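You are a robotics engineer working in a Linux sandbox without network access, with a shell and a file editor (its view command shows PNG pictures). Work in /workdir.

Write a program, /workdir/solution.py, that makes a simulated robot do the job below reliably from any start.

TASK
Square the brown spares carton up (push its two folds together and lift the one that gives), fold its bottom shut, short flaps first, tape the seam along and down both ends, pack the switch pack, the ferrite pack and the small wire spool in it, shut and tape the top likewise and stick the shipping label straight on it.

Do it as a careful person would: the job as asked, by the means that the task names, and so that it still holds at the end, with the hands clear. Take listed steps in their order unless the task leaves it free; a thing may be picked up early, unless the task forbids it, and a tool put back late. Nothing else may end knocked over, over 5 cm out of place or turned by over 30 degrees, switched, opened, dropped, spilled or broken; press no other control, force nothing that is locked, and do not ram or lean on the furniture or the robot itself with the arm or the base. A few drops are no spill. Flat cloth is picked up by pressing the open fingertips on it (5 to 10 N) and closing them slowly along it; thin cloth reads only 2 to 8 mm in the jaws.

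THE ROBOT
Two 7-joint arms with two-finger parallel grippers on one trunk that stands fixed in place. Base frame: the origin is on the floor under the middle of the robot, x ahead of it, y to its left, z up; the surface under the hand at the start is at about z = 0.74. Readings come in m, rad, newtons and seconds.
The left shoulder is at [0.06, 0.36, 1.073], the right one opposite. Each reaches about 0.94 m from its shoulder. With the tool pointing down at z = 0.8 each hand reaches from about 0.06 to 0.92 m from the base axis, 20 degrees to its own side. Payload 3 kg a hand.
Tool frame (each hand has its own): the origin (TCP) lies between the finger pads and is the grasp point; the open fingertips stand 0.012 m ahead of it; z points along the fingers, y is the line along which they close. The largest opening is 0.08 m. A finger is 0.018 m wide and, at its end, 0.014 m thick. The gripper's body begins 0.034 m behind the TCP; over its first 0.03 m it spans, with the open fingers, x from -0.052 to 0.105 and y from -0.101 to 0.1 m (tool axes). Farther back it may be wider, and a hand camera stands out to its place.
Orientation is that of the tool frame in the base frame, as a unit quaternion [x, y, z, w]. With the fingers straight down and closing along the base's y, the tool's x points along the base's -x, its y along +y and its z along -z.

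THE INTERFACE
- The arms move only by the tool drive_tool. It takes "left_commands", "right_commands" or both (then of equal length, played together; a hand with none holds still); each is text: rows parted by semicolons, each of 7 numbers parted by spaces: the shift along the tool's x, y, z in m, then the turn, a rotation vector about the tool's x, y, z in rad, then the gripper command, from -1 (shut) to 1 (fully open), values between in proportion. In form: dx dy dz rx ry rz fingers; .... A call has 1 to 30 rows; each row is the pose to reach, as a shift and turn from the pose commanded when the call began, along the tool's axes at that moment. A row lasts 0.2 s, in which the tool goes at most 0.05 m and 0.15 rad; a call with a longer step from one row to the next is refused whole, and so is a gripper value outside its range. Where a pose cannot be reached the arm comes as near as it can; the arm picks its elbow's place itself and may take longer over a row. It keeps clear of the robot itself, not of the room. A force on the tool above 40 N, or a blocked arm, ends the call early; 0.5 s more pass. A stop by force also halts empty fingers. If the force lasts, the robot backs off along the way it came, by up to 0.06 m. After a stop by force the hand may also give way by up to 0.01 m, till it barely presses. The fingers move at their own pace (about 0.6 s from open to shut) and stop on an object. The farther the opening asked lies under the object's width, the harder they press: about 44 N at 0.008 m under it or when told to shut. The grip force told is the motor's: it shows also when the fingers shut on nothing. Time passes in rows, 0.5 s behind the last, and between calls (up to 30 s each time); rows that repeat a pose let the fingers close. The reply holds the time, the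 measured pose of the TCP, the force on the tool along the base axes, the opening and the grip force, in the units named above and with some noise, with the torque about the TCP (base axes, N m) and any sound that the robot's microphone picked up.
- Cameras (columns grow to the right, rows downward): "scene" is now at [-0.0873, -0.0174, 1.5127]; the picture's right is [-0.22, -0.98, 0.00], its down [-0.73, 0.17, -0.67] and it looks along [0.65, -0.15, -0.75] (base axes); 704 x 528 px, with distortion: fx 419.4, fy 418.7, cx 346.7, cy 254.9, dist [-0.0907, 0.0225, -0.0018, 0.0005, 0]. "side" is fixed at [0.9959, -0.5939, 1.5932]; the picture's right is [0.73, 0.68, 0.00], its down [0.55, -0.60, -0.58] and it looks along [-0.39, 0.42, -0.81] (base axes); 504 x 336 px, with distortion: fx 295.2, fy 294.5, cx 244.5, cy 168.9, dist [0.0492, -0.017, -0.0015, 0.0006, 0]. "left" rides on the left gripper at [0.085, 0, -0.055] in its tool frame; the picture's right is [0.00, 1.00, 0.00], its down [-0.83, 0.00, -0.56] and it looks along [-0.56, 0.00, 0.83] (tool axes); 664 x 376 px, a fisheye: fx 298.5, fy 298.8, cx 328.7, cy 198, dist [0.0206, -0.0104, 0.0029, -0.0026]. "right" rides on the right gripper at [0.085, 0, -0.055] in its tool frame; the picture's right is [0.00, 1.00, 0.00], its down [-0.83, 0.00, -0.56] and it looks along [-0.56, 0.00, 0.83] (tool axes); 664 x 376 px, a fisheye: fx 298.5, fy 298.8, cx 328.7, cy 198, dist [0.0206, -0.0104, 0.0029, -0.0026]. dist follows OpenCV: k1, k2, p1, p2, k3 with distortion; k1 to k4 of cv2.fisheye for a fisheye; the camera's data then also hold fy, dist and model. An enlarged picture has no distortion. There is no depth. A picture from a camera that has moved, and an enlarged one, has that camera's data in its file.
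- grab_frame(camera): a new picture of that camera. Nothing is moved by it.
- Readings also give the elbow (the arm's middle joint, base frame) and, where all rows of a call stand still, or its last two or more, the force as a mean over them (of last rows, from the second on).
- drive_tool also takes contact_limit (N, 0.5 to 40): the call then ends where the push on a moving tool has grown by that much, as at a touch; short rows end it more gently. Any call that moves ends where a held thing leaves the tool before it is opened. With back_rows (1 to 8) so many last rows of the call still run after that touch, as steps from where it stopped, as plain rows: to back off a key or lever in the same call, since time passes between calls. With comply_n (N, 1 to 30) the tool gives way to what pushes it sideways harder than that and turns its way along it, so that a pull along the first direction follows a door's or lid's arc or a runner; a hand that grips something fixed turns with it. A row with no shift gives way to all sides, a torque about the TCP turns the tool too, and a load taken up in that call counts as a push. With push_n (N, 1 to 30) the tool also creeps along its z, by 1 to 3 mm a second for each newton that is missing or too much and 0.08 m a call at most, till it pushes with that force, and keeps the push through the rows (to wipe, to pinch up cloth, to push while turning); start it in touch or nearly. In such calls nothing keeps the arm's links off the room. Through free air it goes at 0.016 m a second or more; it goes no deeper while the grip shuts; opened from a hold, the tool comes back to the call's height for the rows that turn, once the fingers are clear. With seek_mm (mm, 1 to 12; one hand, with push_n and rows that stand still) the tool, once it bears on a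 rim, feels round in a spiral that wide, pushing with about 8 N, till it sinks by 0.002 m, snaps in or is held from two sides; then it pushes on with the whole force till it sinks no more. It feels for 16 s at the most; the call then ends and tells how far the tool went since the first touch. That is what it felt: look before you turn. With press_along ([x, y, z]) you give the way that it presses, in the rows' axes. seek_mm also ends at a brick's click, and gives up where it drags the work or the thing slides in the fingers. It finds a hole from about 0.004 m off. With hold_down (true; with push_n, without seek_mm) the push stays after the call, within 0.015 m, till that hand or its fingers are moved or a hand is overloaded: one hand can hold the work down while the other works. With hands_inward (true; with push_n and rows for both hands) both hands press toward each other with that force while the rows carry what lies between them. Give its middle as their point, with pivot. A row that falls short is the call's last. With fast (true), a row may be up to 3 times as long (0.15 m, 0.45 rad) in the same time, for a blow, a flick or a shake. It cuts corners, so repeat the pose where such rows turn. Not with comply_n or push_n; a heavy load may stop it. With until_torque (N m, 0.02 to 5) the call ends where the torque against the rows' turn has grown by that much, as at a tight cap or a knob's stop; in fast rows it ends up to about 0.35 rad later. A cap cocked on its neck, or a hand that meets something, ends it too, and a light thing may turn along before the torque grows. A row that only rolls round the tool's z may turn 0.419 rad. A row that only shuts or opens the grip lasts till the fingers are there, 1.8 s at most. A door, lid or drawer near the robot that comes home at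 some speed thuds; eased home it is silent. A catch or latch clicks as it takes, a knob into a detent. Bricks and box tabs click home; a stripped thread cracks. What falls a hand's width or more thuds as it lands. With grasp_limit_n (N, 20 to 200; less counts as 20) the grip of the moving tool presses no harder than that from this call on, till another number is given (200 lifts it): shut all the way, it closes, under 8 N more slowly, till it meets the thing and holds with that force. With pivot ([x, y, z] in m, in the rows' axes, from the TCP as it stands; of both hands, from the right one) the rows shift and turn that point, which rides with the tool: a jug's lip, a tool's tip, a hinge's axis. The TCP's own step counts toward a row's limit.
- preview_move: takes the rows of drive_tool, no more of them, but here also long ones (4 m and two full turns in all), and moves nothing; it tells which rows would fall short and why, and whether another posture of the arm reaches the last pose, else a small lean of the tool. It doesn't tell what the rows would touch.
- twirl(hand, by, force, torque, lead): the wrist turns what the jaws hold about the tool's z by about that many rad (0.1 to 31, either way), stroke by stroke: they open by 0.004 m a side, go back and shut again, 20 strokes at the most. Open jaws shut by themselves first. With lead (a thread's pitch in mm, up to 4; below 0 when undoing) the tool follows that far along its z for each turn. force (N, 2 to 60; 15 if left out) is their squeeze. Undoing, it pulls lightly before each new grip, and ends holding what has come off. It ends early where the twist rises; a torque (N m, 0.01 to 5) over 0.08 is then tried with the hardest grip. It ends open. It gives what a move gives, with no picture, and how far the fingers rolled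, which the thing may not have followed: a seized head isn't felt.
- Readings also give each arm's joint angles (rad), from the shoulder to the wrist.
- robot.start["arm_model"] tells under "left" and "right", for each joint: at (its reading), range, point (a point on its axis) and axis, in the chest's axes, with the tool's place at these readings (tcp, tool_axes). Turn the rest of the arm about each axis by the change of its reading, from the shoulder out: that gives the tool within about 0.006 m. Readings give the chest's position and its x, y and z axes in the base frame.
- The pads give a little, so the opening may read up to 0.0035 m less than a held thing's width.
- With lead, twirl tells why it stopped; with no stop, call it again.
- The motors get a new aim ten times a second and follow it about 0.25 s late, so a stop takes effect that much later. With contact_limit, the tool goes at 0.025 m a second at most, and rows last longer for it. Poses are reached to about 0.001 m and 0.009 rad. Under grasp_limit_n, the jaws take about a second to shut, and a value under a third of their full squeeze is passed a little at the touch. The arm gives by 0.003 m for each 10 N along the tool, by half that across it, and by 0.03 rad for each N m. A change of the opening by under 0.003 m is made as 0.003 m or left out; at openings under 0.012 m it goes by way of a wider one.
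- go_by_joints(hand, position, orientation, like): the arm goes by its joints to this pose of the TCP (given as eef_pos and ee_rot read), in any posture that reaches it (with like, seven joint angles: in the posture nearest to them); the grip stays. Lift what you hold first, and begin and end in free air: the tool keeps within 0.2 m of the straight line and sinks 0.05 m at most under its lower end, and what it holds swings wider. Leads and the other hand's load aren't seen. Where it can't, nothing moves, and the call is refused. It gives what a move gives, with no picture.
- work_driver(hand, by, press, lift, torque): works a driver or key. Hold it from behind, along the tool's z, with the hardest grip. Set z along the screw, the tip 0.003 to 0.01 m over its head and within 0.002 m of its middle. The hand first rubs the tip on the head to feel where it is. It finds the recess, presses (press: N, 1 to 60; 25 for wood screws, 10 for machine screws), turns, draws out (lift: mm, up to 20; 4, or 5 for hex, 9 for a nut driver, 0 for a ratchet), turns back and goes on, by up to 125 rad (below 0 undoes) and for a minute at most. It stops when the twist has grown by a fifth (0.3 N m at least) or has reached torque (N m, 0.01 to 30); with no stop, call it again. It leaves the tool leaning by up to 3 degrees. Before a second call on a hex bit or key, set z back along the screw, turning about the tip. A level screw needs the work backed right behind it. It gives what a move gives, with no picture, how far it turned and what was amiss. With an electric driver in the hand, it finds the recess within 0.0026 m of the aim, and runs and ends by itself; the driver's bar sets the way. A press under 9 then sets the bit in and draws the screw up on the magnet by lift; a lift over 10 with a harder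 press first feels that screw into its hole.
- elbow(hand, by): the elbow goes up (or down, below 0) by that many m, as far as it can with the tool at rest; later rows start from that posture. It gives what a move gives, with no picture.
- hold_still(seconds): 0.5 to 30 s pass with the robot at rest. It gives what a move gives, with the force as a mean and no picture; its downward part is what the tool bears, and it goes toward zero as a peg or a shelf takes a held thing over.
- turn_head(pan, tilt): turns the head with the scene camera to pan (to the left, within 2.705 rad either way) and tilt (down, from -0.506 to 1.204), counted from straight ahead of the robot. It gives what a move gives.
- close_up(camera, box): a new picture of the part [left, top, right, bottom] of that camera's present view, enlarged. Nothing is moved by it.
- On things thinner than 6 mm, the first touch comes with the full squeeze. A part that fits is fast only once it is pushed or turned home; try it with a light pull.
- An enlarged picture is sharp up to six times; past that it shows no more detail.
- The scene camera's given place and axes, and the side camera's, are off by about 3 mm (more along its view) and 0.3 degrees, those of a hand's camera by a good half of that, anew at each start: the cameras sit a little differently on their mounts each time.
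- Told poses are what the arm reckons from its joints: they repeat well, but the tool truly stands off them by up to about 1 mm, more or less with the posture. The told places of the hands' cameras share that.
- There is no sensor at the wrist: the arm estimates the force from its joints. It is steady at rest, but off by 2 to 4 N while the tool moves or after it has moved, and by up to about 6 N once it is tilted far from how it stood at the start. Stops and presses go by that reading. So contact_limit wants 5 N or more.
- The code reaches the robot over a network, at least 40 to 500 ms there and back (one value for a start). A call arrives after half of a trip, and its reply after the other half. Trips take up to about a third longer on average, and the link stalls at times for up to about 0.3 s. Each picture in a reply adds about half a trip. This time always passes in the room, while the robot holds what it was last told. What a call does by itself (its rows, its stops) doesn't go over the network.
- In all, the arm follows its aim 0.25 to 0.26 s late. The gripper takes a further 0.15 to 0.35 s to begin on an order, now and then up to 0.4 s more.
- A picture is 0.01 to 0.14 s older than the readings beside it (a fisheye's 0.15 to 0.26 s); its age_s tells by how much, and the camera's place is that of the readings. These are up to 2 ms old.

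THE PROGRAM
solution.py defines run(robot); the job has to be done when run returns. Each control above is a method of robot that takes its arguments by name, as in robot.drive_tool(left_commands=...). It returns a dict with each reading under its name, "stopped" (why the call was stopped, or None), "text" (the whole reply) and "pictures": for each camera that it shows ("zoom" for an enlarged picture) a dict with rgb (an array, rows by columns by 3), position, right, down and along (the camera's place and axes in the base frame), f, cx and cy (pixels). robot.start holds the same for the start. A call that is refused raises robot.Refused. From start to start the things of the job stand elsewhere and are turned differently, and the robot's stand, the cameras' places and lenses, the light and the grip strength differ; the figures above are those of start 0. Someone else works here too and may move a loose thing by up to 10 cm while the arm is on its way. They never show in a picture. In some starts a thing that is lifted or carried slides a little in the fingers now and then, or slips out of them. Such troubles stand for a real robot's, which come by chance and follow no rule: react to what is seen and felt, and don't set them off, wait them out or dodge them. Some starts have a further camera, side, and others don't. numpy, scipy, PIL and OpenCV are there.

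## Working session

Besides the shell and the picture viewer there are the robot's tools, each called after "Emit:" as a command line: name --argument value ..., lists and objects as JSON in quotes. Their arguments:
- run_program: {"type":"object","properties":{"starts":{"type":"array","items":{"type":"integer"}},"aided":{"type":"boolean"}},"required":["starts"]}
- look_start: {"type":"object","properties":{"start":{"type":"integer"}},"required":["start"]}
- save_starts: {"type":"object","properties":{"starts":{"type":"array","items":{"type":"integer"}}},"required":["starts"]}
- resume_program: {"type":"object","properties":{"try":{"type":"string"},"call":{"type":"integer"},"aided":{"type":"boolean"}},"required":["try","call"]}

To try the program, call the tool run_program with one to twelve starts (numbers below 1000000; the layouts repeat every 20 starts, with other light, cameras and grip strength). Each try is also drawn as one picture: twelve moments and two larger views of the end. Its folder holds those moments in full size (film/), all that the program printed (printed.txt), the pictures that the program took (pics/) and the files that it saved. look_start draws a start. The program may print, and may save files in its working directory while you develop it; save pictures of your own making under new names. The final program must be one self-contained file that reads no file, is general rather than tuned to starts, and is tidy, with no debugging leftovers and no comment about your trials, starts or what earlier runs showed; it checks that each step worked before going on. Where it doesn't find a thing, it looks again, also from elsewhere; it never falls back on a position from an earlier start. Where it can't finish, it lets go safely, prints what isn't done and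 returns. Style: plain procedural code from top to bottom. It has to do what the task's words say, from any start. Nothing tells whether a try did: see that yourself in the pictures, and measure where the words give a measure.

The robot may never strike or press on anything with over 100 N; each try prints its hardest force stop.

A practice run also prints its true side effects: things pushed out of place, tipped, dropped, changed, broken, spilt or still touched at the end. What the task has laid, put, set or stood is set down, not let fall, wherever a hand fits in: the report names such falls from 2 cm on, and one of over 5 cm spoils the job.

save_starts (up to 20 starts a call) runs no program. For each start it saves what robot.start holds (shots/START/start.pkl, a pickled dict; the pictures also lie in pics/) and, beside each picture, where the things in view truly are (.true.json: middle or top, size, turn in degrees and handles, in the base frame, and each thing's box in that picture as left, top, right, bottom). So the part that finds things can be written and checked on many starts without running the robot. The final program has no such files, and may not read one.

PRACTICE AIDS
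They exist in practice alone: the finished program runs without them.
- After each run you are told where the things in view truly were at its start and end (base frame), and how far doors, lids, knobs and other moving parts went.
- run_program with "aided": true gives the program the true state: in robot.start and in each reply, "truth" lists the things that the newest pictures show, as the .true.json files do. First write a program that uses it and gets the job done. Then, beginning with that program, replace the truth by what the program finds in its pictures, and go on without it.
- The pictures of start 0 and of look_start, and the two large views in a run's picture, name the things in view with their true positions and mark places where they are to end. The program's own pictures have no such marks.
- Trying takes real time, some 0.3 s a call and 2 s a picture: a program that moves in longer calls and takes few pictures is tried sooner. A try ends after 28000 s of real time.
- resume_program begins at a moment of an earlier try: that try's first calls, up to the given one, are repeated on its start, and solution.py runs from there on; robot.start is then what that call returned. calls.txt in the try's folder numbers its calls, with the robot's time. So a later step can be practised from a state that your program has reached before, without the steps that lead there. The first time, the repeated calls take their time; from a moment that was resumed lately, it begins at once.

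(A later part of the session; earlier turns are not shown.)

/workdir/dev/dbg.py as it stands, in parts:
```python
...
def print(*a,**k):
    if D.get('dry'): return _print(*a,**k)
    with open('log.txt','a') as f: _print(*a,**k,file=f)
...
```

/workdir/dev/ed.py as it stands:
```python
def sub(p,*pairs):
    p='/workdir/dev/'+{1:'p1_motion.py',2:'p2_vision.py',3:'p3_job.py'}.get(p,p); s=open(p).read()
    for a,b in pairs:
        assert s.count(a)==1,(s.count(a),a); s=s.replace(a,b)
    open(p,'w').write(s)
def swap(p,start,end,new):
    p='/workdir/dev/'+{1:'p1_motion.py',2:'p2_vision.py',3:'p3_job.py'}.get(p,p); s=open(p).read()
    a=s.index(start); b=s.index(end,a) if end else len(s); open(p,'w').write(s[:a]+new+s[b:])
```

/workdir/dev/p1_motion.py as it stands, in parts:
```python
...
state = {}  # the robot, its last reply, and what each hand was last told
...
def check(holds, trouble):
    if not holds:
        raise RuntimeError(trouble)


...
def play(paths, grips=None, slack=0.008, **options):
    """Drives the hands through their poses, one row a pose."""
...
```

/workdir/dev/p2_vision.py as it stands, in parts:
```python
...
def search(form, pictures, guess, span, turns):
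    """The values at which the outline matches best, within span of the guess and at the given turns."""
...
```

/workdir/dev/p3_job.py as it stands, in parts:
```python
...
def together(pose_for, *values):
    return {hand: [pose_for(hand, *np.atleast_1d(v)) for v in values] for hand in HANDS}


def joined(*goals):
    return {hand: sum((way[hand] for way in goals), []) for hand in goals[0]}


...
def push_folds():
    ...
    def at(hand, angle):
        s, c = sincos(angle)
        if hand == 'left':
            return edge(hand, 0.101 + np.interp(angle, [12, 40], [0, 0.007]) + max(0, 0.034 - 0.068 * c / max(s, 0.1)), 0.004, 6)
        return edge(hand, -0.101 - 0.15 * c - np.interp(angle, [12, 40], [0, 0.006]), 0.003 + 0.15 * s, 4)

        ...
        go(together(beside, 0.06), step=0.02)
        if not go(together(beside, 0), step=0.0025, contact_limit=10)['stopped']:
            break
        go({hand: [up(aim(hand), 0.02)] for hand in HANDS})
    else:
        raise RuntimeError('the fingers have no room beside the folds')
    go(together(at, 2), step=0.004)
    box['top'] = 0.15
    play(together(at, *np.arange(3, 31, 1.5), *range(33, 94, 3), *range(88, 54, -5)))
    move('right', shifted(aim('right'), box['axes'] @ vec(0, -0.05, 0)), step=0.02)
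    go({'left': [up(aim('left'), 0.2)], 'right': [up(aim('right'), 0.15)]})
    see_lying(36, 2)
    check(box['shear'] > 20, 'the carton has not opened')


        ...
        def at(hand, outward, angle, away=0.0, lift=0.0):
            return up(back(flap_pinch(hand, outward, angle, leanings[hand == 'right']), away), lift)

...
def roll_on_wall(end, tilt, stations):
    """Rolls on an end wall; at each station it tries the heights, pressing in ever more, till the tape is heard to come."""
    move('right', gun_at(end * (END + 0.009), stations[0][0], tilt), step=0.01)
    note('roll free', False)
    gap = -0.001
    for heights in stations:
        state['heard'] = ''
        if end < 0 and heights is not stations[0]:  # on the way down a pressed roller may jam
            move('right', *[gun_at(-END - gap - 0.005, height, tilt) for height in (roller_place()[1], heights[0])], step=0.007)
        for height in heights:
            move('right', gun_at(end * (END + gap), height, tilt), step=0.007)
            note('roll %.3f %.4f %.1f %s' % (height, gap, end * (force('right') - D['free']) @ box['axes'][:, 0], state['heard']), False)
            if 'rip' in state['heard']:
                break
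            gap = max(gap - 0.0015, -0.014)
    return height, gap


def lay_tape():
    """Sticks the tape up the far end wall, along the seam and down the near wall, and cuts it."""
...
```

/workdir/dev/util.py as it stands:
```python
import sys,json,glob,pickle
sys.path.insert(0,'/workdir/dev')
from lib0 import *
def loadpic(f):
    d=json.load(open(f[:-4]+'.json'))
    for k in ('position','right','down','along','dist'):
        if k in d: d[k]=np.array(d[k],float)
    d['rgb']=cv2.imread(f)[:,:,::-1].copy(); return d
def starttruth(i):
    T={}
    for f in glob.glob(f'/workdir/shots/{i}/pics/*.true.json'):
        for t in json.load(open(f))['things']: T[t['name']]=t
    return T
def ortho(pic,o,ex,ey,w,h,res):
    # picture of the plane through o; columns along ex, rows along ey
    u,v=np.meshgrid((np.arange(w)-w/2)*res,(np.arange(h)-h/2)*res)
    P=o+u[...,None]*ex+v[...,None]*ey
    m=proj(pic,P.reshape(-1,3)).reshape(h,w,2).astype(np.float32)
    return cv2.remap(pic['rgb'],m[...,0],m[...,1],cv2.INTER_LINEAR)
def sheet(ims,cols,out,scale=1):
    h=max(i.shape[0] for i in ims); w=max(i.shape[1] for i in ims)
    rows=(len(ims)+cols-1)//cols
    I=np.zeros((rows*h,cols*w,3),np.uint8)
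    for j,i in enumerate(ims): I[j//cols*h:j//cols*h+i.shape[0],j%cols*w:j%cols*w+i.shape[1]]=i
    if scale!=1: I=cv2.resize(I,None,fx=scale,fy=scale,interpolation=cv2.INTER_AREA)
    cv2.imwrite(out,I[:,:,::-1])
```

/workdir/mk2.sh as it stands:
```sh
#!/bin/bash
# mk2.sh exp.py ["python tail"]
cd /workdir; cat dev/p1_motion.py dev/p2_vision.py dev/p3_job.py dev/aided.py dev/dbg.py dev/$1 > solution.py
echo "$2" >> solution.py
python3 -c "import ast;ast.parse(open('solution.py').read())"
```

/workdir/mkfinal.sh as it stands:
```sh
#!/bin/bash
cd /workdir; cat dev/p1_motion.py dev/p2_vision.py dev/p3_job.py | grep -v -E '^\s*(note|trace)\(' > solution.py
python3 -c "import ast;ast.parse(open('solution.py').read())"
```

```bash
cd /workdir; ls runs | tail -30; ls runs/089_start150; grep -c . runs/089_start150/calls.txt; sed -n 100,112p runs/089_start150/calls.txt | cut -c1-250; for d in runs/088_start*; do echo $d; grep -h "^.*roll -0" $d/log.txt 2>/dev/null | head -9 | cut -c1-90; done | head -60
```

```text
087_start113
087_start115
087_start118
087_start119
088_start122
088_start123
088_start125
088_start126
088_start128
088_start129
088_start131
088_start132
088_start134
088_start136
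088_start137
088_start139
089_start140
089_start141
089_start143
089_start144
089_start146
089_start147
089_start148
089_start150
089_start153
089_start155
089_start158
089_start159
090_start150
091_start150
calls.txt
film
film.png
pics
printed.txt
solution.py
553
100 249.0 s drive_tool
101 249.4 s grab_frame
102 252.1 s drive_tool
103 253.6 s drive_tool
104 256.3 s drive_tool
105 258.0 s drive_tool
106 259.5 s drive_tool
107 261.0 s drive_tool
108 262.5 s drive_tool
109 264.1 s drive_tool
110 266.0 s drive_tool
111 269.1 s drive_tool
112 272.4 s drive_tool
runs/088_start122
  #111 roll -0.043 -0.0010 0.6 
  #112 roll -0.043 -0.0025 0.2 
  #113 roll -0.043 -0.0040 2.9 
  #114 roll -0.043 -0.0055 4.2 
  #115 roll -0.043 -0.0070 5.7 heard: rip
  #116 roll -0.028 -0.0070 4.4 heard: rip
  #117 roll -0.010 -0.0070 2.8 heard: rip
  #129 roll -0.010 -0.0010 7.5 heard: rip
  #131 roll -0.026 -0.0010 6.3 heard: rip
runs/088_start123
  #137 roll -0.043 -0.0010 -0.4 
  #138 roll -0.043 -0.0025 0.4 
  #139 roll -0.043 -0.0040 2.5 
  #140 roll -0.043 -0.0055 3.0 
  #141 roll -0.043 -0.0070 4.8 heard: rip
  #142 roll -0.028 -0.0070 3.4 heard: rip
  #143 roll -0.010 -0.0070 5.3 heard: rip
  #155 roll -0.010 -0.0010 4.7 heard: rip
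  #157 roll -0.026 -0.0010 3.8 
runs/088_start125
  #117 roll -0.043 -0.0010 -1.1 
  #118 roll -0.043 -0.0025 -0.6 
  #119 roll -0.043 -0.0040 0.9 
  #120 roll -0.043 -0.0055 0.6 
  #121 roll -0.043 -0.0070 2.3 heard: rip
  #122 roll -0.028 -0.0070 3.8 
  #123 roll -0.028 -0.0085 3.2 
  #124 roll -0.028 -0.0100 2.3 
  #125 roll -0.010 -0.0115 4.0 heard: rip
runs/088_start126
  #115 roll -0.043 -0.0010 2.8 
  #116 roll -0.043 -0.0025 4.6 
  #117 roll -0.043 -0.0040 4.7 heard: rip
  #118 roll -0.028 -0.0040 2.6 
  #119 roll -0.028 -0.0055 3.4 heard: rip
  #120 roll -0.010 -0.0055 2.6 
  #121 roll -0.010 -0.0070 2.3 heard: rip
  #133 roll -0.010 -0.0010 2.1 
  #134 roll -0.010 -0.0025 3.6 heard: rip
runs/088_start128
  #133 roll -0.043 -0.0010 1.0 
  #134 roll -0.043 -0.0025 1.1 
  #135 roll -0.043 -0.0040 2.6 
  #136 roll -0.043 -0.0055 4.1 
  #137 roll -0.043 -0.0070 5.0 heard: rip
  #138 roll -0.028 -0.0070 4.2 heard: rip
  #139 roll -0.010 -0.0070 3.5 heard: rip
  #151 roll -0.010 -0.0010 3.2 
  #152 roll -0.010 -0.0025 4.1 heard: rip
runs/088_start129
  #132 roll -0.043 -0.0010 1.7 
  #133 roll -0.043 -0.0025 1.6 
  #134 roll -0.043 -0.0040 3.0 
  #135 roll -0.043 -0.0055 3.3 
  #136 roll -0.043 -0.0070 4.6 
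  #137 roll -0.043 -0.0085 2.2 
  #138 roll -0.043 -0.0100 3.4 heard: rip
  #139 roll -0.028 -0.0100 3.5 
  #140 roll -0.028 -0.0115 4.3 heard: rip
```

```bash
cd /workdir; sed -n 94,212p dev/p1_motion.py
```

```text
# ---------------------------------------------------------------- moving the hands

def check(holds, trouble):
    if not holds:
        raise RuntimeError(trouble)


def call(name, **arguments):
    try:
        reply = getattr(state['robot'], name)(**arguments)
    except state['robot'].Refused as refusal:
        raise RuntimeError('a move was refused (%s)' % refusal)
    if 'left_eef_pos' in reply:
        state['reply'] = reply
    return reply


def reading(hand, name):
    return np.array(state['reply'][hand + '_' + name])


def pose_of(hand):
    return reading(hand, 'eef_pos'), Rotation.from_quat(reading(hand, 'ee_rot')).as_matrix()


def force(hand):
    return reading(hand, 'ft_force')


def aim(hand):
    return state['aim'][hand]


def play(paths, grips=None, slack=0.008, **options):
    """Drives the hands through their poses, one row a pose."""
    state['grip'].update(grips or {})
    count = max(len(path) for path in paths.values())
    for first in range(0, count, 30):
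        commands, ends = {}, {}
        for hand, path in paths.items():
            rows = (path + path[-1:] * count)[first:min(count, first + 30)]
            origin, axes = aim(hand)
            commands[hand + '_commands'] = ';'.join(
                ' '.join('%.5f' % v for v in [*axes.T @ (p - origin), *turn_between(axes, r), state['grip'][hand]])
                for p, r in rows)
            ends[hand] = rows[-1]
        reply = call('drive_tool', **commands, **options)
        state['aim'].update(ends)
        state['heard'] += ''.join(line for line in reply['text'].split('\n') if 'heard' in line)
        missed = max(np.linalg.norm(aim(hand)[0] - pose_of(hand)[0]) for hand in paths)
        if reply['stopped'] or ('out of reach' in reply['text'] and missed > slack):
            state['aim'].update({hand: pose_of(hand) for hand in HANDS})
            if reply['stopped'] and 'contact_limit' in options and 'left the tool' not in reply['stopped']:
                return reply
            raise RuntimeError('a move ended early (%s)' % (reply['stopped'] or 'out of reach'))
    for hand in paths:
        (point, axes), free = pose_of(hand), np.linalg.norm(force(hand)) < 5.5
        if free and np.linalg.norm(turn_between(aim(hand)[1], axes)) > 0.03:
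            state['aim'][hand] = point, axes
        elif 'push_n' in options or (free and np.linalg.norm(aim(hand)[0] - point) > 0.0025):
            state['aim'][hand] = point, aim(hand)[1]
    return reply


def legs(goals, step, turn):
    """The hands' ways with equally many poses each, and the number of steps that each leg takes."""
    count = max(len(way) for way in goals.values())
    ways = {hand: way + way[-1:] * (count - len(way)) for hand, way in goals.items()}
    steps = [max(max(np.linalg.norm(way[i + 1][0] - way[i][0]) / step,
                     np.linalg.norm(turn_between(way[i][1], way[i + 1][1])) / turn, 1e-6) for way in ways.values())
             for i in range(count - 1)]
    return ways, np.array(steps)


def go(goals, grips=None, step=0.045, **options):
    """Moves the hands together through their lists of poses, easing in and out."""
    ways, steps = legs({hand: [aim(hand)] + way for hand, way in goals.items()}, step, 0.14 * min(1, step / 0.02) ** 0.5)
    ends = np.r_[0, np.cumsum(steps)]
    pace = [0.5] + [1.0] * max(0, int(np.ceil(ends[-1] - 1.2))) + [0.5, 0.2]
    marks = np.cumsum(pace) / sum(pace) * ends[-1]
    leg = np.clip(np.searchsorted(ends, marks) - 1, 0, len(steps) - 1)
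    return play({hand: [mix(way[i], way[i + 1], (mark - ends[i]) / steps[i]) for i, mark in zip(leg, marks)]
                 for hand, way in ways.items()}, grips, **options)


def move(hand, *poses, grip=None, **options):
    return go({hand: list(poses)}, None if grip is None else {hand: grip}, **options)


def set_grips(grips, **options):
    return play({hand: [aim(hand)] * 2 for hand in grips}, grips, **options)


def downward(hand):
    return [float(v) for v in aim(hand)[1].T @ -Z]


def bear_down(hand, newtons):
    """The hand presses down where it is, and keeps pressing till it is next moved."""
    play({hand: [aim(hand)] * 8}, push_n=newtons, press_along=downward(hand), hold_down=True)


def come_to(hand, pose):
    """Goes the last bit of the way to a thing gently; nothing may be met on it."""
    move(hand, pose, contact_limit=12)
    check(np.linalg.norm(pose_of(hand)[0] - pose[0]) < 0.005, 'the %s hand has met something' % hand)


def take_hold(hand, name, least, most, newtons=200):
    set_grips({hand: -1}, grasp_limit_n=newtons)
    check(least < reading(hand, 'width') < most, 'the %s is not in the jaws' % name)
    state['held'] = {hand: (name, aim(hand), reading(hand, 'width'))}


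def release(hand, opening):
    state['held'].pop(hand, None)
    set_grips({hand: opening})
```

```bash
cd /workdir; python3 - <<'E'
import glob,re
n=0;bad=[]
for d in sorted(glob.glob('runs/08[3-8]_start*')):
    try: L=open(d+'/log.txt').read().split('\n')
    except: continue
    cur=None;res=[]
    for l in L:
        if 'gun upright' in l: cur={};res.append(cur);far=True
        if 'pressed' in l: far=False
        m=re.search(r'roll (-0\.\d+) (-0\.\d+) (\S+) ?(.*)',l)
        if m and cur is not None and far:
            cur.setdefault(m[1],[]).append('rip' in m[4])
    for r in res:
        n+=1
        s={k:(len(v),any(v)) for k,v in r.items()}
        if not all(a for _,a in s.values()): print(d,s,[l.strip()[:70] for l in L if 'TROUBLE' in l][:2])
print(n)
E
```

```text
runs/085_start80 {'-0.041': (2, True), '-0.028': (3, False), '-0.010': (1, True)} ['#362 TROUBLE a move ended early (stopped in row 10 (right hand): the h']
runs/085_start80 {'-0.041': (3, True), '-0.028': (3, False), '-0.010': (1, True)} ['#362 TROUBLE a move ended early (stopped in row 10 (right hand): the h']
runs/085_start81 {'-0.041': (5, True), '-0.028': (3, False), '-0.010': (1, True)} ['#119 TROUBLE a move ended early (stopped in row 4 (right hand): the he', '#275 TROUBLE a move ended early (stopped in row 7 (left hand): the hel']
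runs/085_start88 {'-0.041': (2, True), '-0.028': (3, False), '-0.010': (3, True)} ['#152 TROUBLE a move ended early (out of reach) t=316 L [ 0.4197 -0.084', '#162 TROUBLE the tape gun does not lie as it lay t=336 L [ 0.4197 -0.0']
runs/085_start89 {'-0.041': (4, True), '-0.028': (3, False), '-0.010': (1, True)} ['#81 TROUBLE a move ended early (out of reach) t=153 L [ 0.3945 -0.2347', '#263 TROUBLE a move ended early (stopped in row 4 (left hand): the for']
runs/085_start93 {'-0.041': (5, True), '-0.028': (3, False), '-0.010': (1, True)} ['#395 TROUBLE the label does not show on the carton t=822 L [0.566  0.0', '#415 TROUBLE the shipping label is not where it was t=862 L [0.6723 0.']
runs/085_start93 {'-0.041': (1, True), '-0.028': (3, False), '-0.010': (1, True)} ['#395 TROUBLE the label does not show on the carton t=822 L [0.566  0.0', '#415 TROUBLE the shipping label is not where it was t=862 L [0.6723 0.']
runs/087_start113 {'-0.043': (4, True), '-0.028': (3, False), '-0.010': (1, True)} ['#114 TROUBLE the tape gun has slid in the jaws t=239 L [ 0.5381 -0.129', '#356 TROUBLE a move ended early (stopped in row 8 (right hand): the he']
runs/087_start113 {'-0.043': (5, True), '-0.028': (3, False), '-0.010': (1, True)} ['#114 TROUBLE the tape gun has slid in the jaws t=239 L [ 0.5381 -0.129', '#356 TROUBLE a move ended early (stopped in row 8 (right hand): the he']
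runs/087_start115 {'-0.043': (5, True), '-0.028': (3, False), '-0.010': (1, True)} ['#251 TROUBLE a move ended early (stopped in row 8 (left hand): the hel']
runs/087_start118 {'-0.043': (3, True), '-0.028': (3, False), '-0.010': (1, True)} ['#193 TROUBLE the tape has a gap t=369 L [0.4598 0.1443 1.1119] [-3.7  ']
runs/088_start125 {'-0.043': (5, True), '-0.028': (3, False), '-0.010': (1, True)} []
71
```

```bash
cd /workdir; grep -h -B3 -A3 TROUBLE runs/088_start123/log.txt | cut -c1-420 | head -30; for r in 089_start143 089_start148 089_start144; do echo == $r; cut -c1-400 runs/$r/printed.txt | head -12; done; grep -l "force" runs/08[3-8]*/log.txt | while read f; do grep -H "TROUBLE.*force" $f | cut -c1-330; done
```

```text
  see#23 lying/0 lrs q0.98 (0.508 -0.199) 5 2 ERR 0.5 0.0 -0.4 0.1 
   >>#28 ['stopped in row 17 (left hand): the force on the tool passed its limit at 40 N (the readings are from after the stop); the commanded pose is now the measured one']
  push_folds:890 < set_up:983
#29 TROUBLE a move ended early (stopped in row 17 (left hand): the force on the tool passed its limit at 40 N (the readings are from after the stop); the commanded pose is now the measured one) t=55 L [ 0.5003 -0.0769  0.7549] [0.  4.1 1.9] w0.0084 R [ 0.5254 -0.3864  0.894 ] [ 0.7 -4.  -1. ] w0.0000 ([0.509, -0.21, 0.742], -85.0, 0) bb=0 bt=0 bw=112 ft=0 lb=0 lt=0 lw=68 rb=-0 rt=-0 rw=68
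Trouble: a move ended early (stopped in row 17 (left hand): the force on the tool passed its limit at 40 N (the readings are from after the stop); the commanded pose is now the measured one).
== let_go  #29 t=55
  see#39 lying/0 s q1.00 (0.514 -0.204) 5 35  [l0:0.73 s0:0.13]
== 089_start143
Trouble: a move ended early (stopped in row 17 (left hand): the force on the tool passed its limit at 40 N (the readings are from after the stop); the commanded pose is now the measured one).
== 089_start148
Trouble: a move ended early (stopped in row 17 (left hand): the force on the tool passed its limit at 40 N (the readings are from after the stop); the commanded pose is now the measured one).
== 089_start144
Trouble: the small wire spool is not in the jaws.
Trouble: the label does not show on the carton.
runs/085_start81/log.txt:#321 TROUBLE a move ended early (stopped in row 4 (left hand): the force on the tool passed its limit at 45 N (the readings are from after the stop); the commanded pose is now the measured one) t=647 L [ 0.5751 -0.0158  0.8315] [-7.   3.1  1.9] w0.0150 R [ 0.4    -0.6004  1.1499] [ 0.4  0.8 -0.7] w0.0797
runs/085_start81/log.txt:#342 TROUBLE a move ended early (stopped in row 5 (left hand): the force on the tool passed its limit at 54 N (the readings are from after the stop); the commanded pose is now the measured one) t=685 L [ 0.5761 -0.0192  0.8284] [-6.4 -1.   1.5] w0.0150 R [ 0.4003 -0.6002  1.1503] [0.8 0.4 0.1] w0.0797 ([
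runs/085_start81/log.txt:#363 TROUBLE a move ended early (stopped in row 4 (left hand): the force on the tool passed its limit at 48 N (the readings are from after the stop); the commanded pose is now the measured one) t=722 L [ 0.5738 -0.0178  0.8316] [-5.4  0.2  1.7] w0.0150 R [ 0.4001 -0.6007  1.1501] [ 2.6 -1.   0.5] w0.0797
runs/085_start81/log.txt:#384 TROUBLE a move ended early (stopped in row 5 (left hand): the force on the tool passed its limit at 55 N (the readings are from after the stop); the commanded pose is now the measured one) t=761 L [ 0.5761 -0.0205  0.8286] [-6.7  0.6  1.1] w0.0157 R [ 0.4    -0.6     1.1501] [ 2.  -0.9 -1.1] w0.0797
runs/085_start81/log.txt:#405 TROUBLE a move ended early (stopped in row 5 (left hand): the force on the tool passed its limit at 62 N (the readings are from after the stop); the commanded pose is now the measured one) t=800 L [ 0.5753 -0.0202  0.8283] [-6.5  0.6  2.1] w0.0154 R [ 0.4002 -0.5999  1.1499] [ 0.9 -0.1  0.4] w0.0797
runs/085_start86/log.txt:#103 TROUBLE a move ended early (stopped in row 22 (left hand): the force on the tool passed its limit at 51 N (the readings are from after the stop); the commanded pose is now the measured one) t=201 L [ 0.563  -0.1704  0.9507] [0.6 0.3 4.3] w0.0000 R [ 0.5925 -0.4234  0.9245] [-0.4  0.2  1.7] w0.0000 (
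runs/085_start86/log.txt:#120 TROUBLE a move ended early (stopped in row 22 (left hand): the force on the tool passed its limit at 45 N (the readings are from after the stop); the commanded pose is now the measured one) t=233 L [ 0.5446 -0.1161  0.9505] [ 0.  -0.4  4.7] w0.0009 R [ 0.5735 -0.3683  0.9264] [-0.7 -0.9  1.1] w0.000
runs/085_start86/log.txt:#137 TROUBLE a move ended early (stopped in row 21 (left hand): the force on the tool passed its limit at 48 N (the readings are from after the stop); the commanded pose is now the measured one) t=265 L [ 0.5389 -0.0588  0.9512] [0.2 0.  5. ] w0.0000 R [ 0.5673 -0.3106  0.9292] [ 0.3 -1.4  0.9] w0.0000 (
runs/085_start86/log.txt:#154 TROUBLE a move ended early (stopped in row 21 (left hand): the force on the tool passed its limit at 52 N (the readings are from after the stop); the commanded pose is now the measured one) t=296 L [ 0.5344 -0.0022  0.9493] [-2.5 -1.3  4.9] w0.0099 R [ 0.5582 -0.2538  0.9299] [0.3 0.8 0.9] w0.0000 (
runs/085_start87/log.txt:#248 TROUBLE a move ended early (stopped in row 3 (left hand): the force on the tool passed its limit at 40 N (the readings are from after the stop); the commanded pose is now the measured one) t=517 L [0.5688 0.226  0.7865] [ 0.1 -0.1 -0.5] w0.0157 R [ 0.4    -0.6     1.1501] [ 0.   0.7 -1.4] w0.0801 ([
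runs/085_start89/log.txt:#263 TROUBLE a move ended early (stopped in row 4 (left hand): the force on the tool passed its limit at 40 N (the readings are from after the stop); the commanded pose is now the measured one) t=498 L [0.578  0.1091 0.786 ] [0.1 2.1 1.5] w0.0165 R [ 0.3999 -0.6     1.1499] [-0.3 -0.6 -0.3] w0.0798 ([0.5
runs/087_start106/log.txt:#238 TROUBLE a move ended early (stopped in row 4 (left hand): the force on the tool passed its limit at 40 N (the readings are from after the stop); the commanded pose is now the measured one) t=458 L [0.6462 0.0904 0.7864] [-1.   0.   1.3] w0.0160 R [ 0.3999 -0.5998  1.1502] [ 1.3 -2.4 -0.8] w0.0798 (
runs/088_start123/log.txt:#29 TROUBLE a move ended early (stopped in row 17 (left hand): the force on the tool passed its limit at 40 N (the readings are from after the stop); the commanded pose is now the measured one) t=55 L [ 0.5003 -0.0769  0.7549] [0.  4.1 1.9] w0.0084 R [ 0.5254 -0.3864  0.894 ] [ 0.7 -4.  -1. ] w0.0000 ([
```

```bash
cd /workdir; cat dev/r1.py; python3 - <<'E'
import sys; sys.path.insert(0,'dev')
from ed import *
sub(3,("""    play(together(at, *np.arange(3, 31, 1.5), *range(33, 94, 3), *range(88, 54, -5)))
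""","""    easing = together(lambda hand, angle: at(hand, max(angle, 73) if hand == 'left' else angle), *range(88, 54, -5))
    play(joined(together(at, *np.arange(3, 31, 1.5), *range(33, 94, 3)), easing))
"""),
("""    gap = -0.001
    for heights in stations:
""","""    gap, heard = -0.001, ''
    for heights in stations:
"""),
("""            gap = max(gap - 0.0015, -0.014)
    return height, gap
""","""            gap = max(gap - 0.0015, -0.014)
        heard += state['heard']
        check(end < 0 or 'rip' in heard, 'the tape does not come off the gun')
    return height, gap
"""))
E
sed -n 501,522p dev/p3_job.py; grep -n "def joined" -A2 dev/p3_job.py
```

```text
def logged(f):
    def g(*a):
        print('== %s %s #%d t=%.0f'%(f.__name__,a[0] if a and isinstance(a[0],str) else '',D['n'],state['reply']['clock'])); return f(*a)
    g.__name__=f.__name__; return g
for _n in 'make_room push_folds stand_up square_up spread_long_flaps crease_short_flaps fold_long_flaps lay_tape put_gun_back recover_gun turn_gun_over carry_gun_home let_go lay_label draw_clear'.split(): globals()[_n]=logged(globals()[_n])
FIRST,LAST=0,99
def before(): pass
def run(robot):
    begin(robot)
    try:
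        before()
        for i,(what,f,*a) in list(enumerate(STEPS))[FIRST:LAST]:
            print('STEP',i,what,'#%d'%D['n'])
            if not attempt(f,*a): _print('GAVE UP at',i,what); break
        attempt(let_go); note('end')
    except Exception as e:
        import traceback; print(traceback.format_exc()[-900:]); _print('CRASH',repr(e)[:200]); note('fail')

def roll_on_wall(end, tilt, stations):
    """Rolls on an end wall; at each station it tries the heights, pressing in ever more, till the tape is heard to come."""
    move('right', gun_at(end * (END + 0.009), stations[0][0], tilt), step=0.01)
    note('roll free', False)
    gap, heard = -0.001, ''
    for heights in stations:
        state['heard'] = ''
        if end < 0 and heights is not stations[0]:  # on the way down a pressed roller may jam
            move('right', *[gun_at(-END - gap - 0.005, height, tilt) for height in (roller_place()[1], heights[0])], step=0.007)
        for height in heights:
            move('right', gun_at(end * (END + gap), height, tilt), step=0.007)
            note('roll %.3f %.4f %.1f %s' % (height, gap, end * (force('right') - D['free']) @ box['axes'][:, 0], state['heard']), False)
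            if 'rip' in state['heard']:
                break
            gap = max(gap - 0.0015, -0.014)
        heard += state['heard']
        check(end < 0 or 'rip' in heard, 'the tape does not come off the gun')
    return height, gap


def lay_tape():
33:def joined(*goals):
34-    return {hand: sum((way[hand] for way in goals), []) for hand in goals[0]}
35-
```

```bash
cd /workdir; python3 - <<'E'
import sys; sys.path.insert(0,'dev')
from ed import *
sub(3,("""        heard += state['heard']
        check(end < 0 or 'rip' in heard, 'the tape does not come off the gun')
""","""        heard += state['heard']
    check(end < 0 or 'rip' in heard, 'the tape does not come off the gun')
"""))
E
./mk2.sh r1.py "LAST=2"; tail -3 solution.py
```

```text
    except Exception as e:
        import traceback; print(traceback.format_exc()[-900:]); _print('CRASH',repr(e)[:200]); note('fail')
LAST=2
```

Emit:
run_program --starts '[123,143,148]' --aided true

```text
start 123: the program ran to its end; ended at 163 s after 83 calls; force stops 0; side effects: none; picture: runs/092_start123/film.png
truly, at the start (base frame, m): brown spares carton middle [0.474, -0.203, 0.742], turned -86.0 degrees; switch pack middle [0.352, -0.005, 0.757], turned -147.0 degrees; brown spares carton inside top [0.434, -0.206, 0.818], turned -86.0 degrees; ferrite pack middle [0.478, 0.002, 0.756], turned 39.0 degrees; small wire spool middle [0.45, 0.143, 0.756], turned 59.0 degrees; shipping label middle [0.589, 0.163, 0.815], turned -83.0 degrees; brown spares carton back top flap middle [0.569, -0.347, 0.751], turned to 0.0 degrees (shut 90.0, open 0.0); brown spares carton back wall middle [0.485, -0.353, 0.751], turned to 178.0 degrees (shut 90.0, open 0.0); label feeder middle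 [0.622, 0.166, 0.777], turned -83.0 degrees; brown spares carton back bottom flap middle [0.401, -0.359, 0.751], turned to 0.0 degrees (shut 90.0, open 0.0); brown spares carton front top flap middle [0.558, -0.197, 0.742], turned to 0.0 degrees (shut 90.0, open 0.0); red tape gun middle [0.484, -0.597, 0.769], turned -16.0 degrees; brown spares carton left top flap middle [0.551, -0.163, 0.748], turned to 0.0 degrees (shut 90.0, open 0.0); brown spares carton left wall middle [0.471, -0.168, 0.748], turned to 2.0 degrees (shut 90.0, open 0.0); brown spares carton front bottom flap middle [0.39, -0.21, 0.742], turned to 0.0 degrees (shut 90.0, open 0.0); brown spares carton left bottom flap middle [0.392, -0.174, 0.748], turned to 0.0 degrees (shut 90.0, open 0.0)
truly, at the end (base frame, m): brown spares carton middle [0.527, -0.339, 0.861], turned 22.0 degrees; switch pack middle [0.352, -0.005, 0.757], turned -147.0 degrees; brown spares carton inside top [0.499, -0.267, 0.901], turned 22.0 degrees; ferrite pack middle [0.477, 0.003, 0.756], turned 38.0 degrees; small wire spool middle [0.45, 0.143, 0.756], turned 59.0 degrees; shipping label middle [0.589, 0.163, 0.815], turned -83.0 degrees; brown spares carton front bottom flap middle [0.532, -0.351, 0.943], turned to -19.6 degrees (shut 90.0, open 0.0); brown spares carton left bottom flap middle [0.397, -0.308, 0.941], turned to -0.0 degrees (shut 90.0, open 0.0); red tape gun middle [0.484, -0.597, 0.769], turned -16.0 degrees; brown spares carton left wall middle [0.397, -0.308, 0.861], turned to 88.1 degrees (shut 90.0, open 0.0)
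truly, parts that move: brown spares carton back top flap turns from 90 (shut) to 0 (open) degrees: 0 at the start, -1.3 to 0.9 on the way, 0.9 at the end; brown spares carton back wall turns from 90 (shut) to 0 (open) degrees: 178 at the start, 45 to 178 on the way, 91.9 at the end; brown spares carton back bottom flap turns from 90 (shut) to 0 (open) degrees: 0 at the start, -39.7 to 0 on the way, -19.9 at the end; brown spares carton front top flap turns from 90 (shut) to 0 (open) degrees: 0 at the start, -0.9 to 2.6 on the way, 0.5 at the end; brown spares carton left top flap turns from 90 (shut) to 0 (open) degrees: 0 at the start, -2 to 0 on the way, -1.3 at the end; brown spares carton left wall turns from 90 (shut) to 0 (open) degrees: 2 at the start, 2 to 135 on the way, 88.1 at the end; brown spares carton front bottom flap turns from 90 (shut) to 0 (open) degrees: 0 at the start, -39.3 to 0.1 on the way, -19.6 at the end; brown spares carton left bottom flap turns from 90 (shut) to 0 (open) degrees: 0 at the start, 0 to 0 on the way, -0 at the end

start 143: the program ran to its end; ended at 186 s after 81 calls; force stops 0; side effects: none; picture: runs/092_start143/film.png
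truly, at the start (base frame, m): brown spares carton middle [0.474, -0.203, 0.742], turned -86.0 degrees; switch pack middle [0.352, -0.005, 0.757], turned -147.0 degrees; brown spares carton inside top [0.435, -0.206, 0.818], turned -86.0 degrees; ferrite pack middle [0.478, 0.002, 0.756], turned 39.0 degrees; small wire spool middle [0.45, 0.143, 0.756], turned 59.0 degrees; shipping label middle [0.589, 0.163, 0.815], turned -83.0 degrees; label feeder middle [0.622, 0.167, 0.777], turned -83.0 degrees; brown spares carton back wall middle [0.485, -0.353, 0.751], turned to 178.0 degrees (shut 90.0, open 0.0); brown spares carton left wall middle [0.471, -0.168, 0.748], turned to 2.0 degrees (shut 90.0, open 0.0); brown spares carton back bottom flap middle [0.402, -0.359, 0.751], turned to 0.0 degrees (shut 90.0, open 0.0); brown spares carton front bottom flap middle [0.39, -0.209, 0.742], turned to 0.0 degrees (shut 90.0, open 0.0); brown spares carton left bottom flap middle [0.392, -0.174, 0.748], turned to 0.0 degrees (shut 90.0, open 0.0); brown spares carton back top flap middle [0.569, -0.347, 0.751], turned to 0.0 degrees (shut 90.0, open 0.0); brown spares carton front top flap middle [0.558, -0.197, 0.742], turned to 0.0 degrees (shut 90.0, open 0.0); brown spares carton left top flap middle [0.551, -0.162, 0.748], turned to 0.0 degrees (shut 90.0, open 0.0); red tape gun middle [0.485, -0.597, 0.769], turned -16.0 degrees
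truly, at the end (base frame, m): brown spares carton middle [0.523, -0.339, 0.861], turned 22.0 degrees; switch pack middle [0.352, -0.005, 0.757], turned -147.0 degrees; brown spares carton inside top [0.494, -0.268, 0.901], turned 22.0 degrees; ferrite pack middle [0.436, -0.025, 0.756], turned 37.0 degrees; small wire spool middle [0.45, 0.143, 0.756], turned 59.0 degrees; shipping label middle [0.589, 0.163, 0.815], turned -83.0 degrees; brown spares carton front bottom flap middle [0.528, -0.351, 0.943], turned to -20.0 degrees (shut 90.0, open 0.0); brown spares carton left bottom flap middle [0.391, -0.31, 0.941], turned to -0.0 degrees (shut 90.0, open 0.0); red tape gun middle [0.485, -0.597, 0.769], turned -16.0 degrees; brown spares carton left wall middle [0.391, -0.31, 0.861], turned to 89.2 degrees (shut 90.0, open 0.0)
truly, parts that move: brown spares carton back wall turns from 90 (shut) to 0 (open) degrees: 178 at the start, 45 to 178 on the way, 90.8 at the end; brown spares carton left wall turns from 90 (shut) to 0 (open) degrees: 2 at the start, 2 to 135 on the way, 89.2 at the end; brown spares carton back bottom flap turns from 90 (shut) to 0 (open) degrees: 0 at the start, -39.4 to 0 on the way, -20.1 at the end; brown spares carton front bottom flap turns from 90 (shut) to 0 (open) degrees: 0 at the start, -39.2 to 0.1 on the way, -20 at the end; brown spares carton left bottom flap turns from 90 (shut) to 0 (open) degrees: 0 at the start, 0 to 0 on the way, -0 at the end; brown spares carton back top flap turns from 90 (shut) to 0 (open) degrees: 0 at the start, -1.1 to 0.7 on the way, 0.7 at the end; brown spares carton front top flap turns from 90 (shut) to 0 (open) degrees: 0 at the start, -0.5 to 2.4 on the way, 0.1 at the end; brown spares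 carton left top flap turns from 90 (shut) to 0 (open) degrees: 0 at the start, -1.9 to 0 on the way, -1.3 at the end

start 148: the program ran to its end; ended at 155 s after 81 calls; force stops 0; side effects: none; picture: runs/092_start148/film.png
truly, at the start (base frame, m): brown spares carton middle [0.452, -0.062, 0.742], turned -71.0 degrees; switch pack middle [0.337, 0.142, 0.757], turned -177.0 degrees; brown spares carton inside top [0.415, -0.075, 0.818], turned -71.0 degrees; ferrite pack middle [0.47, 0.241, 0.756], turned -9.0 degrees; small wire spool middle [0.416, 0.338, 0.756], turned 71.0 degrees; shipping label middle [0.593, 0.262, 0.815], turned -102.0 degrees; brown spares carton back top flap middle [0.58, -0.176, 0.751], turned to 0.0 degrees (shut 90.0, open 0.0); brown spares carton back wall middle [0.501, -0.204, 0.751], turned to 178.0 degrees (shut 90.0, open 0.0); brown spares carton right wall middle [0.513, -0.237, 0.744], turned to 2.0 degrees (shut 90.0, open 0.0); carton leaflet middle [0.838, -0.016, 0.873], turned -89.0 degrees; brown spares carton front top flap middle [0.531, -0.035, 0.742], turned to 0.0 degrees (shut 90.0, open 0.0); brown spares carton right bottom flap middle [0.437, -0.263, 0.744], turned to -0.0 degrees (shut 90.0, open 0.0); brown spares carton back bottom flap middle [0.422, -0.231, 0.751], turned to 0.0 degrees (shut 90.0, open 0.0); label feeder middle [0.625, 0.255, 0.777], turned -102.0 degrees; brown spares carton left top flap middle [0.516, -0.003, 0.748], turned to 0.0 degrees (shut 90.0, open 0.0); red tape gun middle [0.48, -0.425, 0.769], turned 17.0 degrees
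truly, at the end (base frame, m): brown spares carton middle [0.513, -0.195, 0.861], turned 28.0 degrees; switch pack middle [0.337, 0.142, 0.757], turned -177.0 degrees; brown spares carton inside top [0.477, -0.127, 0.901], turned 28.0 degrees; ferrite pack middle [0.47, 0.241, 0.756], turned -9.0 degrees; small wire spool middle [0.416, 0.338, 0.756], turned 71.0 degrees; shipping label middle [0.593, 0.262, 0.815], turned -102.0 degrees; red tape gun middle [0.48, -0.425, 0.769], turned 17.0 degrees
truly, parts that move: brown spares carton back top flap turns from 90 (shut) to 0 (open) degrees: 0 at the start, -1.2 to 0.5 on the way, 0.5 at the end; brown spares carton back wall turns from 90 (shut) to 0 (open) degrees: 178 at the start, 45 to 178 on the way, 90.4 at the end; brown spares carton right wall turns from 90 (shut) to 0 (open) degrees: 2 at the start, 2 to 135 on the way, 89.6 at the end; brown spares carton front top flap turns from 90 (shut) to 0 (open) degrees: 0 at the start, 0 to 2.4 on the way, 0.2 at the end; brown spares carton right bottom flap turns from 90 (shut) to 0 (open) degrees: -0 at the start, -0 to -0 on the way, 0 at the end; brown spares carton back bottom flap turns from 90 (shut) to 0 (open) degrees: 0 at the start, -39.8 to 0.6 on the way, -20 at the end; brown spares carton left top flap turns from 90 (shut) to 0 (open) degrees: 0 at the start, -1.9 to 0 on the way, -1.3 at the end; brown spares carton left wall turns from 90 (shut) to 0 (open) degrees: 2 at the start, 2 to 135 on the way, 89.6 at the end
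```

```bash
cd /workdir; nproc; cd dev; (for g in "0 1 2 3 4" "5 6 7 8 9" "10 11 12 13 14" "15 16 17 18 19"; do TILT=13.5 OMP_NUM_THREADS=1 timeout 560 python3 dry2.py $g > /tmp/dry_${g%% *}.txt 2>&1 & done; wait); cat /tmp/dry_0.txt /tmp/dry_5.txt /tmp/dry_10.txt /tmp/dry_15.txt | cut -c1-200 | head -70
```

```text
2
CHECK there is nothing under the fingers
0 [0.625, -0.314] t=876  jumps 23 
     tape_is_w:missl=0.005
CHECK there is nothing under the fingers
1 [0.511, -0.291] t=895  jumps 27 
     see_stand/b:l6=0.041
2 [0.657, -0.102] t=813  jumps 17 
     lay_tape:r4=0.086 roll:r4=0.092
CHECK there is nothing under the fingers
3 [0.474, -0.203] t=894 turn_over=2.9* jumps 28 
     turn_over/b:l5=0.072 turn_over:l5=0.044 see_stand/b:l5=0.057
4 [0.624, -0.135] t=846  jumps 23 
     lay_tape:r4=0.069 roll:r4=0.074 tape_is_w:missl=0.006
5 [0.666, -0.215] t=843  jumps 21 
     
6 [0.616, -0.208] t=857  jumps 24 
     see_stand/b:missl=0.003
CHECK there is nothing under the fingers
7 [0.522, -0.044] t=893  jumps 28 
     
8 [0.452, -0.062] t=873 turn_over=3.7** lay_label=0.8** jumps 28 
     lay_tape:r4=0.066 roll:r4=0.069 turn_over/b:l4=0.079 turn_over/b:l5=0.070 turn_over:l5=0.029
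CHECK there is nothing under the fingers
9 [0.581, -0.181] t=903  jumps 28 
     
10 [0.666, -0.152] t=809  jumps 17 
     fold_long:gap=0.022 tape_is_w:missl=0.046
11 [0.528, -0.166] t=854  jumps 26 
     
12 [0.669, -0.155] t=826  jumps 19 
     
13 [0.628, -0.036] t=819  jumps 18 
     lay_tape:r4=0.066 roll:r4=0.072
14 [0.608, -0.108] t=854  jumps 25 
     
15 [0.619, -0.082] t=851  jumps 24 
     lay_tape:r4=0.074 roll:r4=0.079
16 [0.479, -0.062] t=867 turn_over=1.1* lay_label=0.8* jumps 28 
     turn_over:l5=0.098
17 [0.622, -0.168] t=850  jumps 23 
     lay_tape:r4=0.091 roll:r4=0.095 tape_is_w:missl=0.019
CHECK there is nothing under the fingers
18 [0.586, -0.245] t=909  jumps 29 
     
CHECK there is nothing under the fingers
19 [0.476, -0.219] t=896 turn_over=2.5* jumps 28 
     stand_up:gap=0.017 turn_over/b:l5=0.082 turn_over:l5=0.052 see_stand/b:l5=0.073
```

```bash
cd /workdir; ./mkfinal.sh; mkdir -p dev/old/v093; cp solution.py dev/p1_motion.py dev/p2_vision.py dev/p3_job.py dev/old/v093/; md5sum solution.py; wc -l solution.py; grep -n -E "note\(|trace\(|D\[|truth" solution.py | head
```

```text
5c46d7706b0b1b131d39bb685586e8e2  solution.py
1599 solution.py
```

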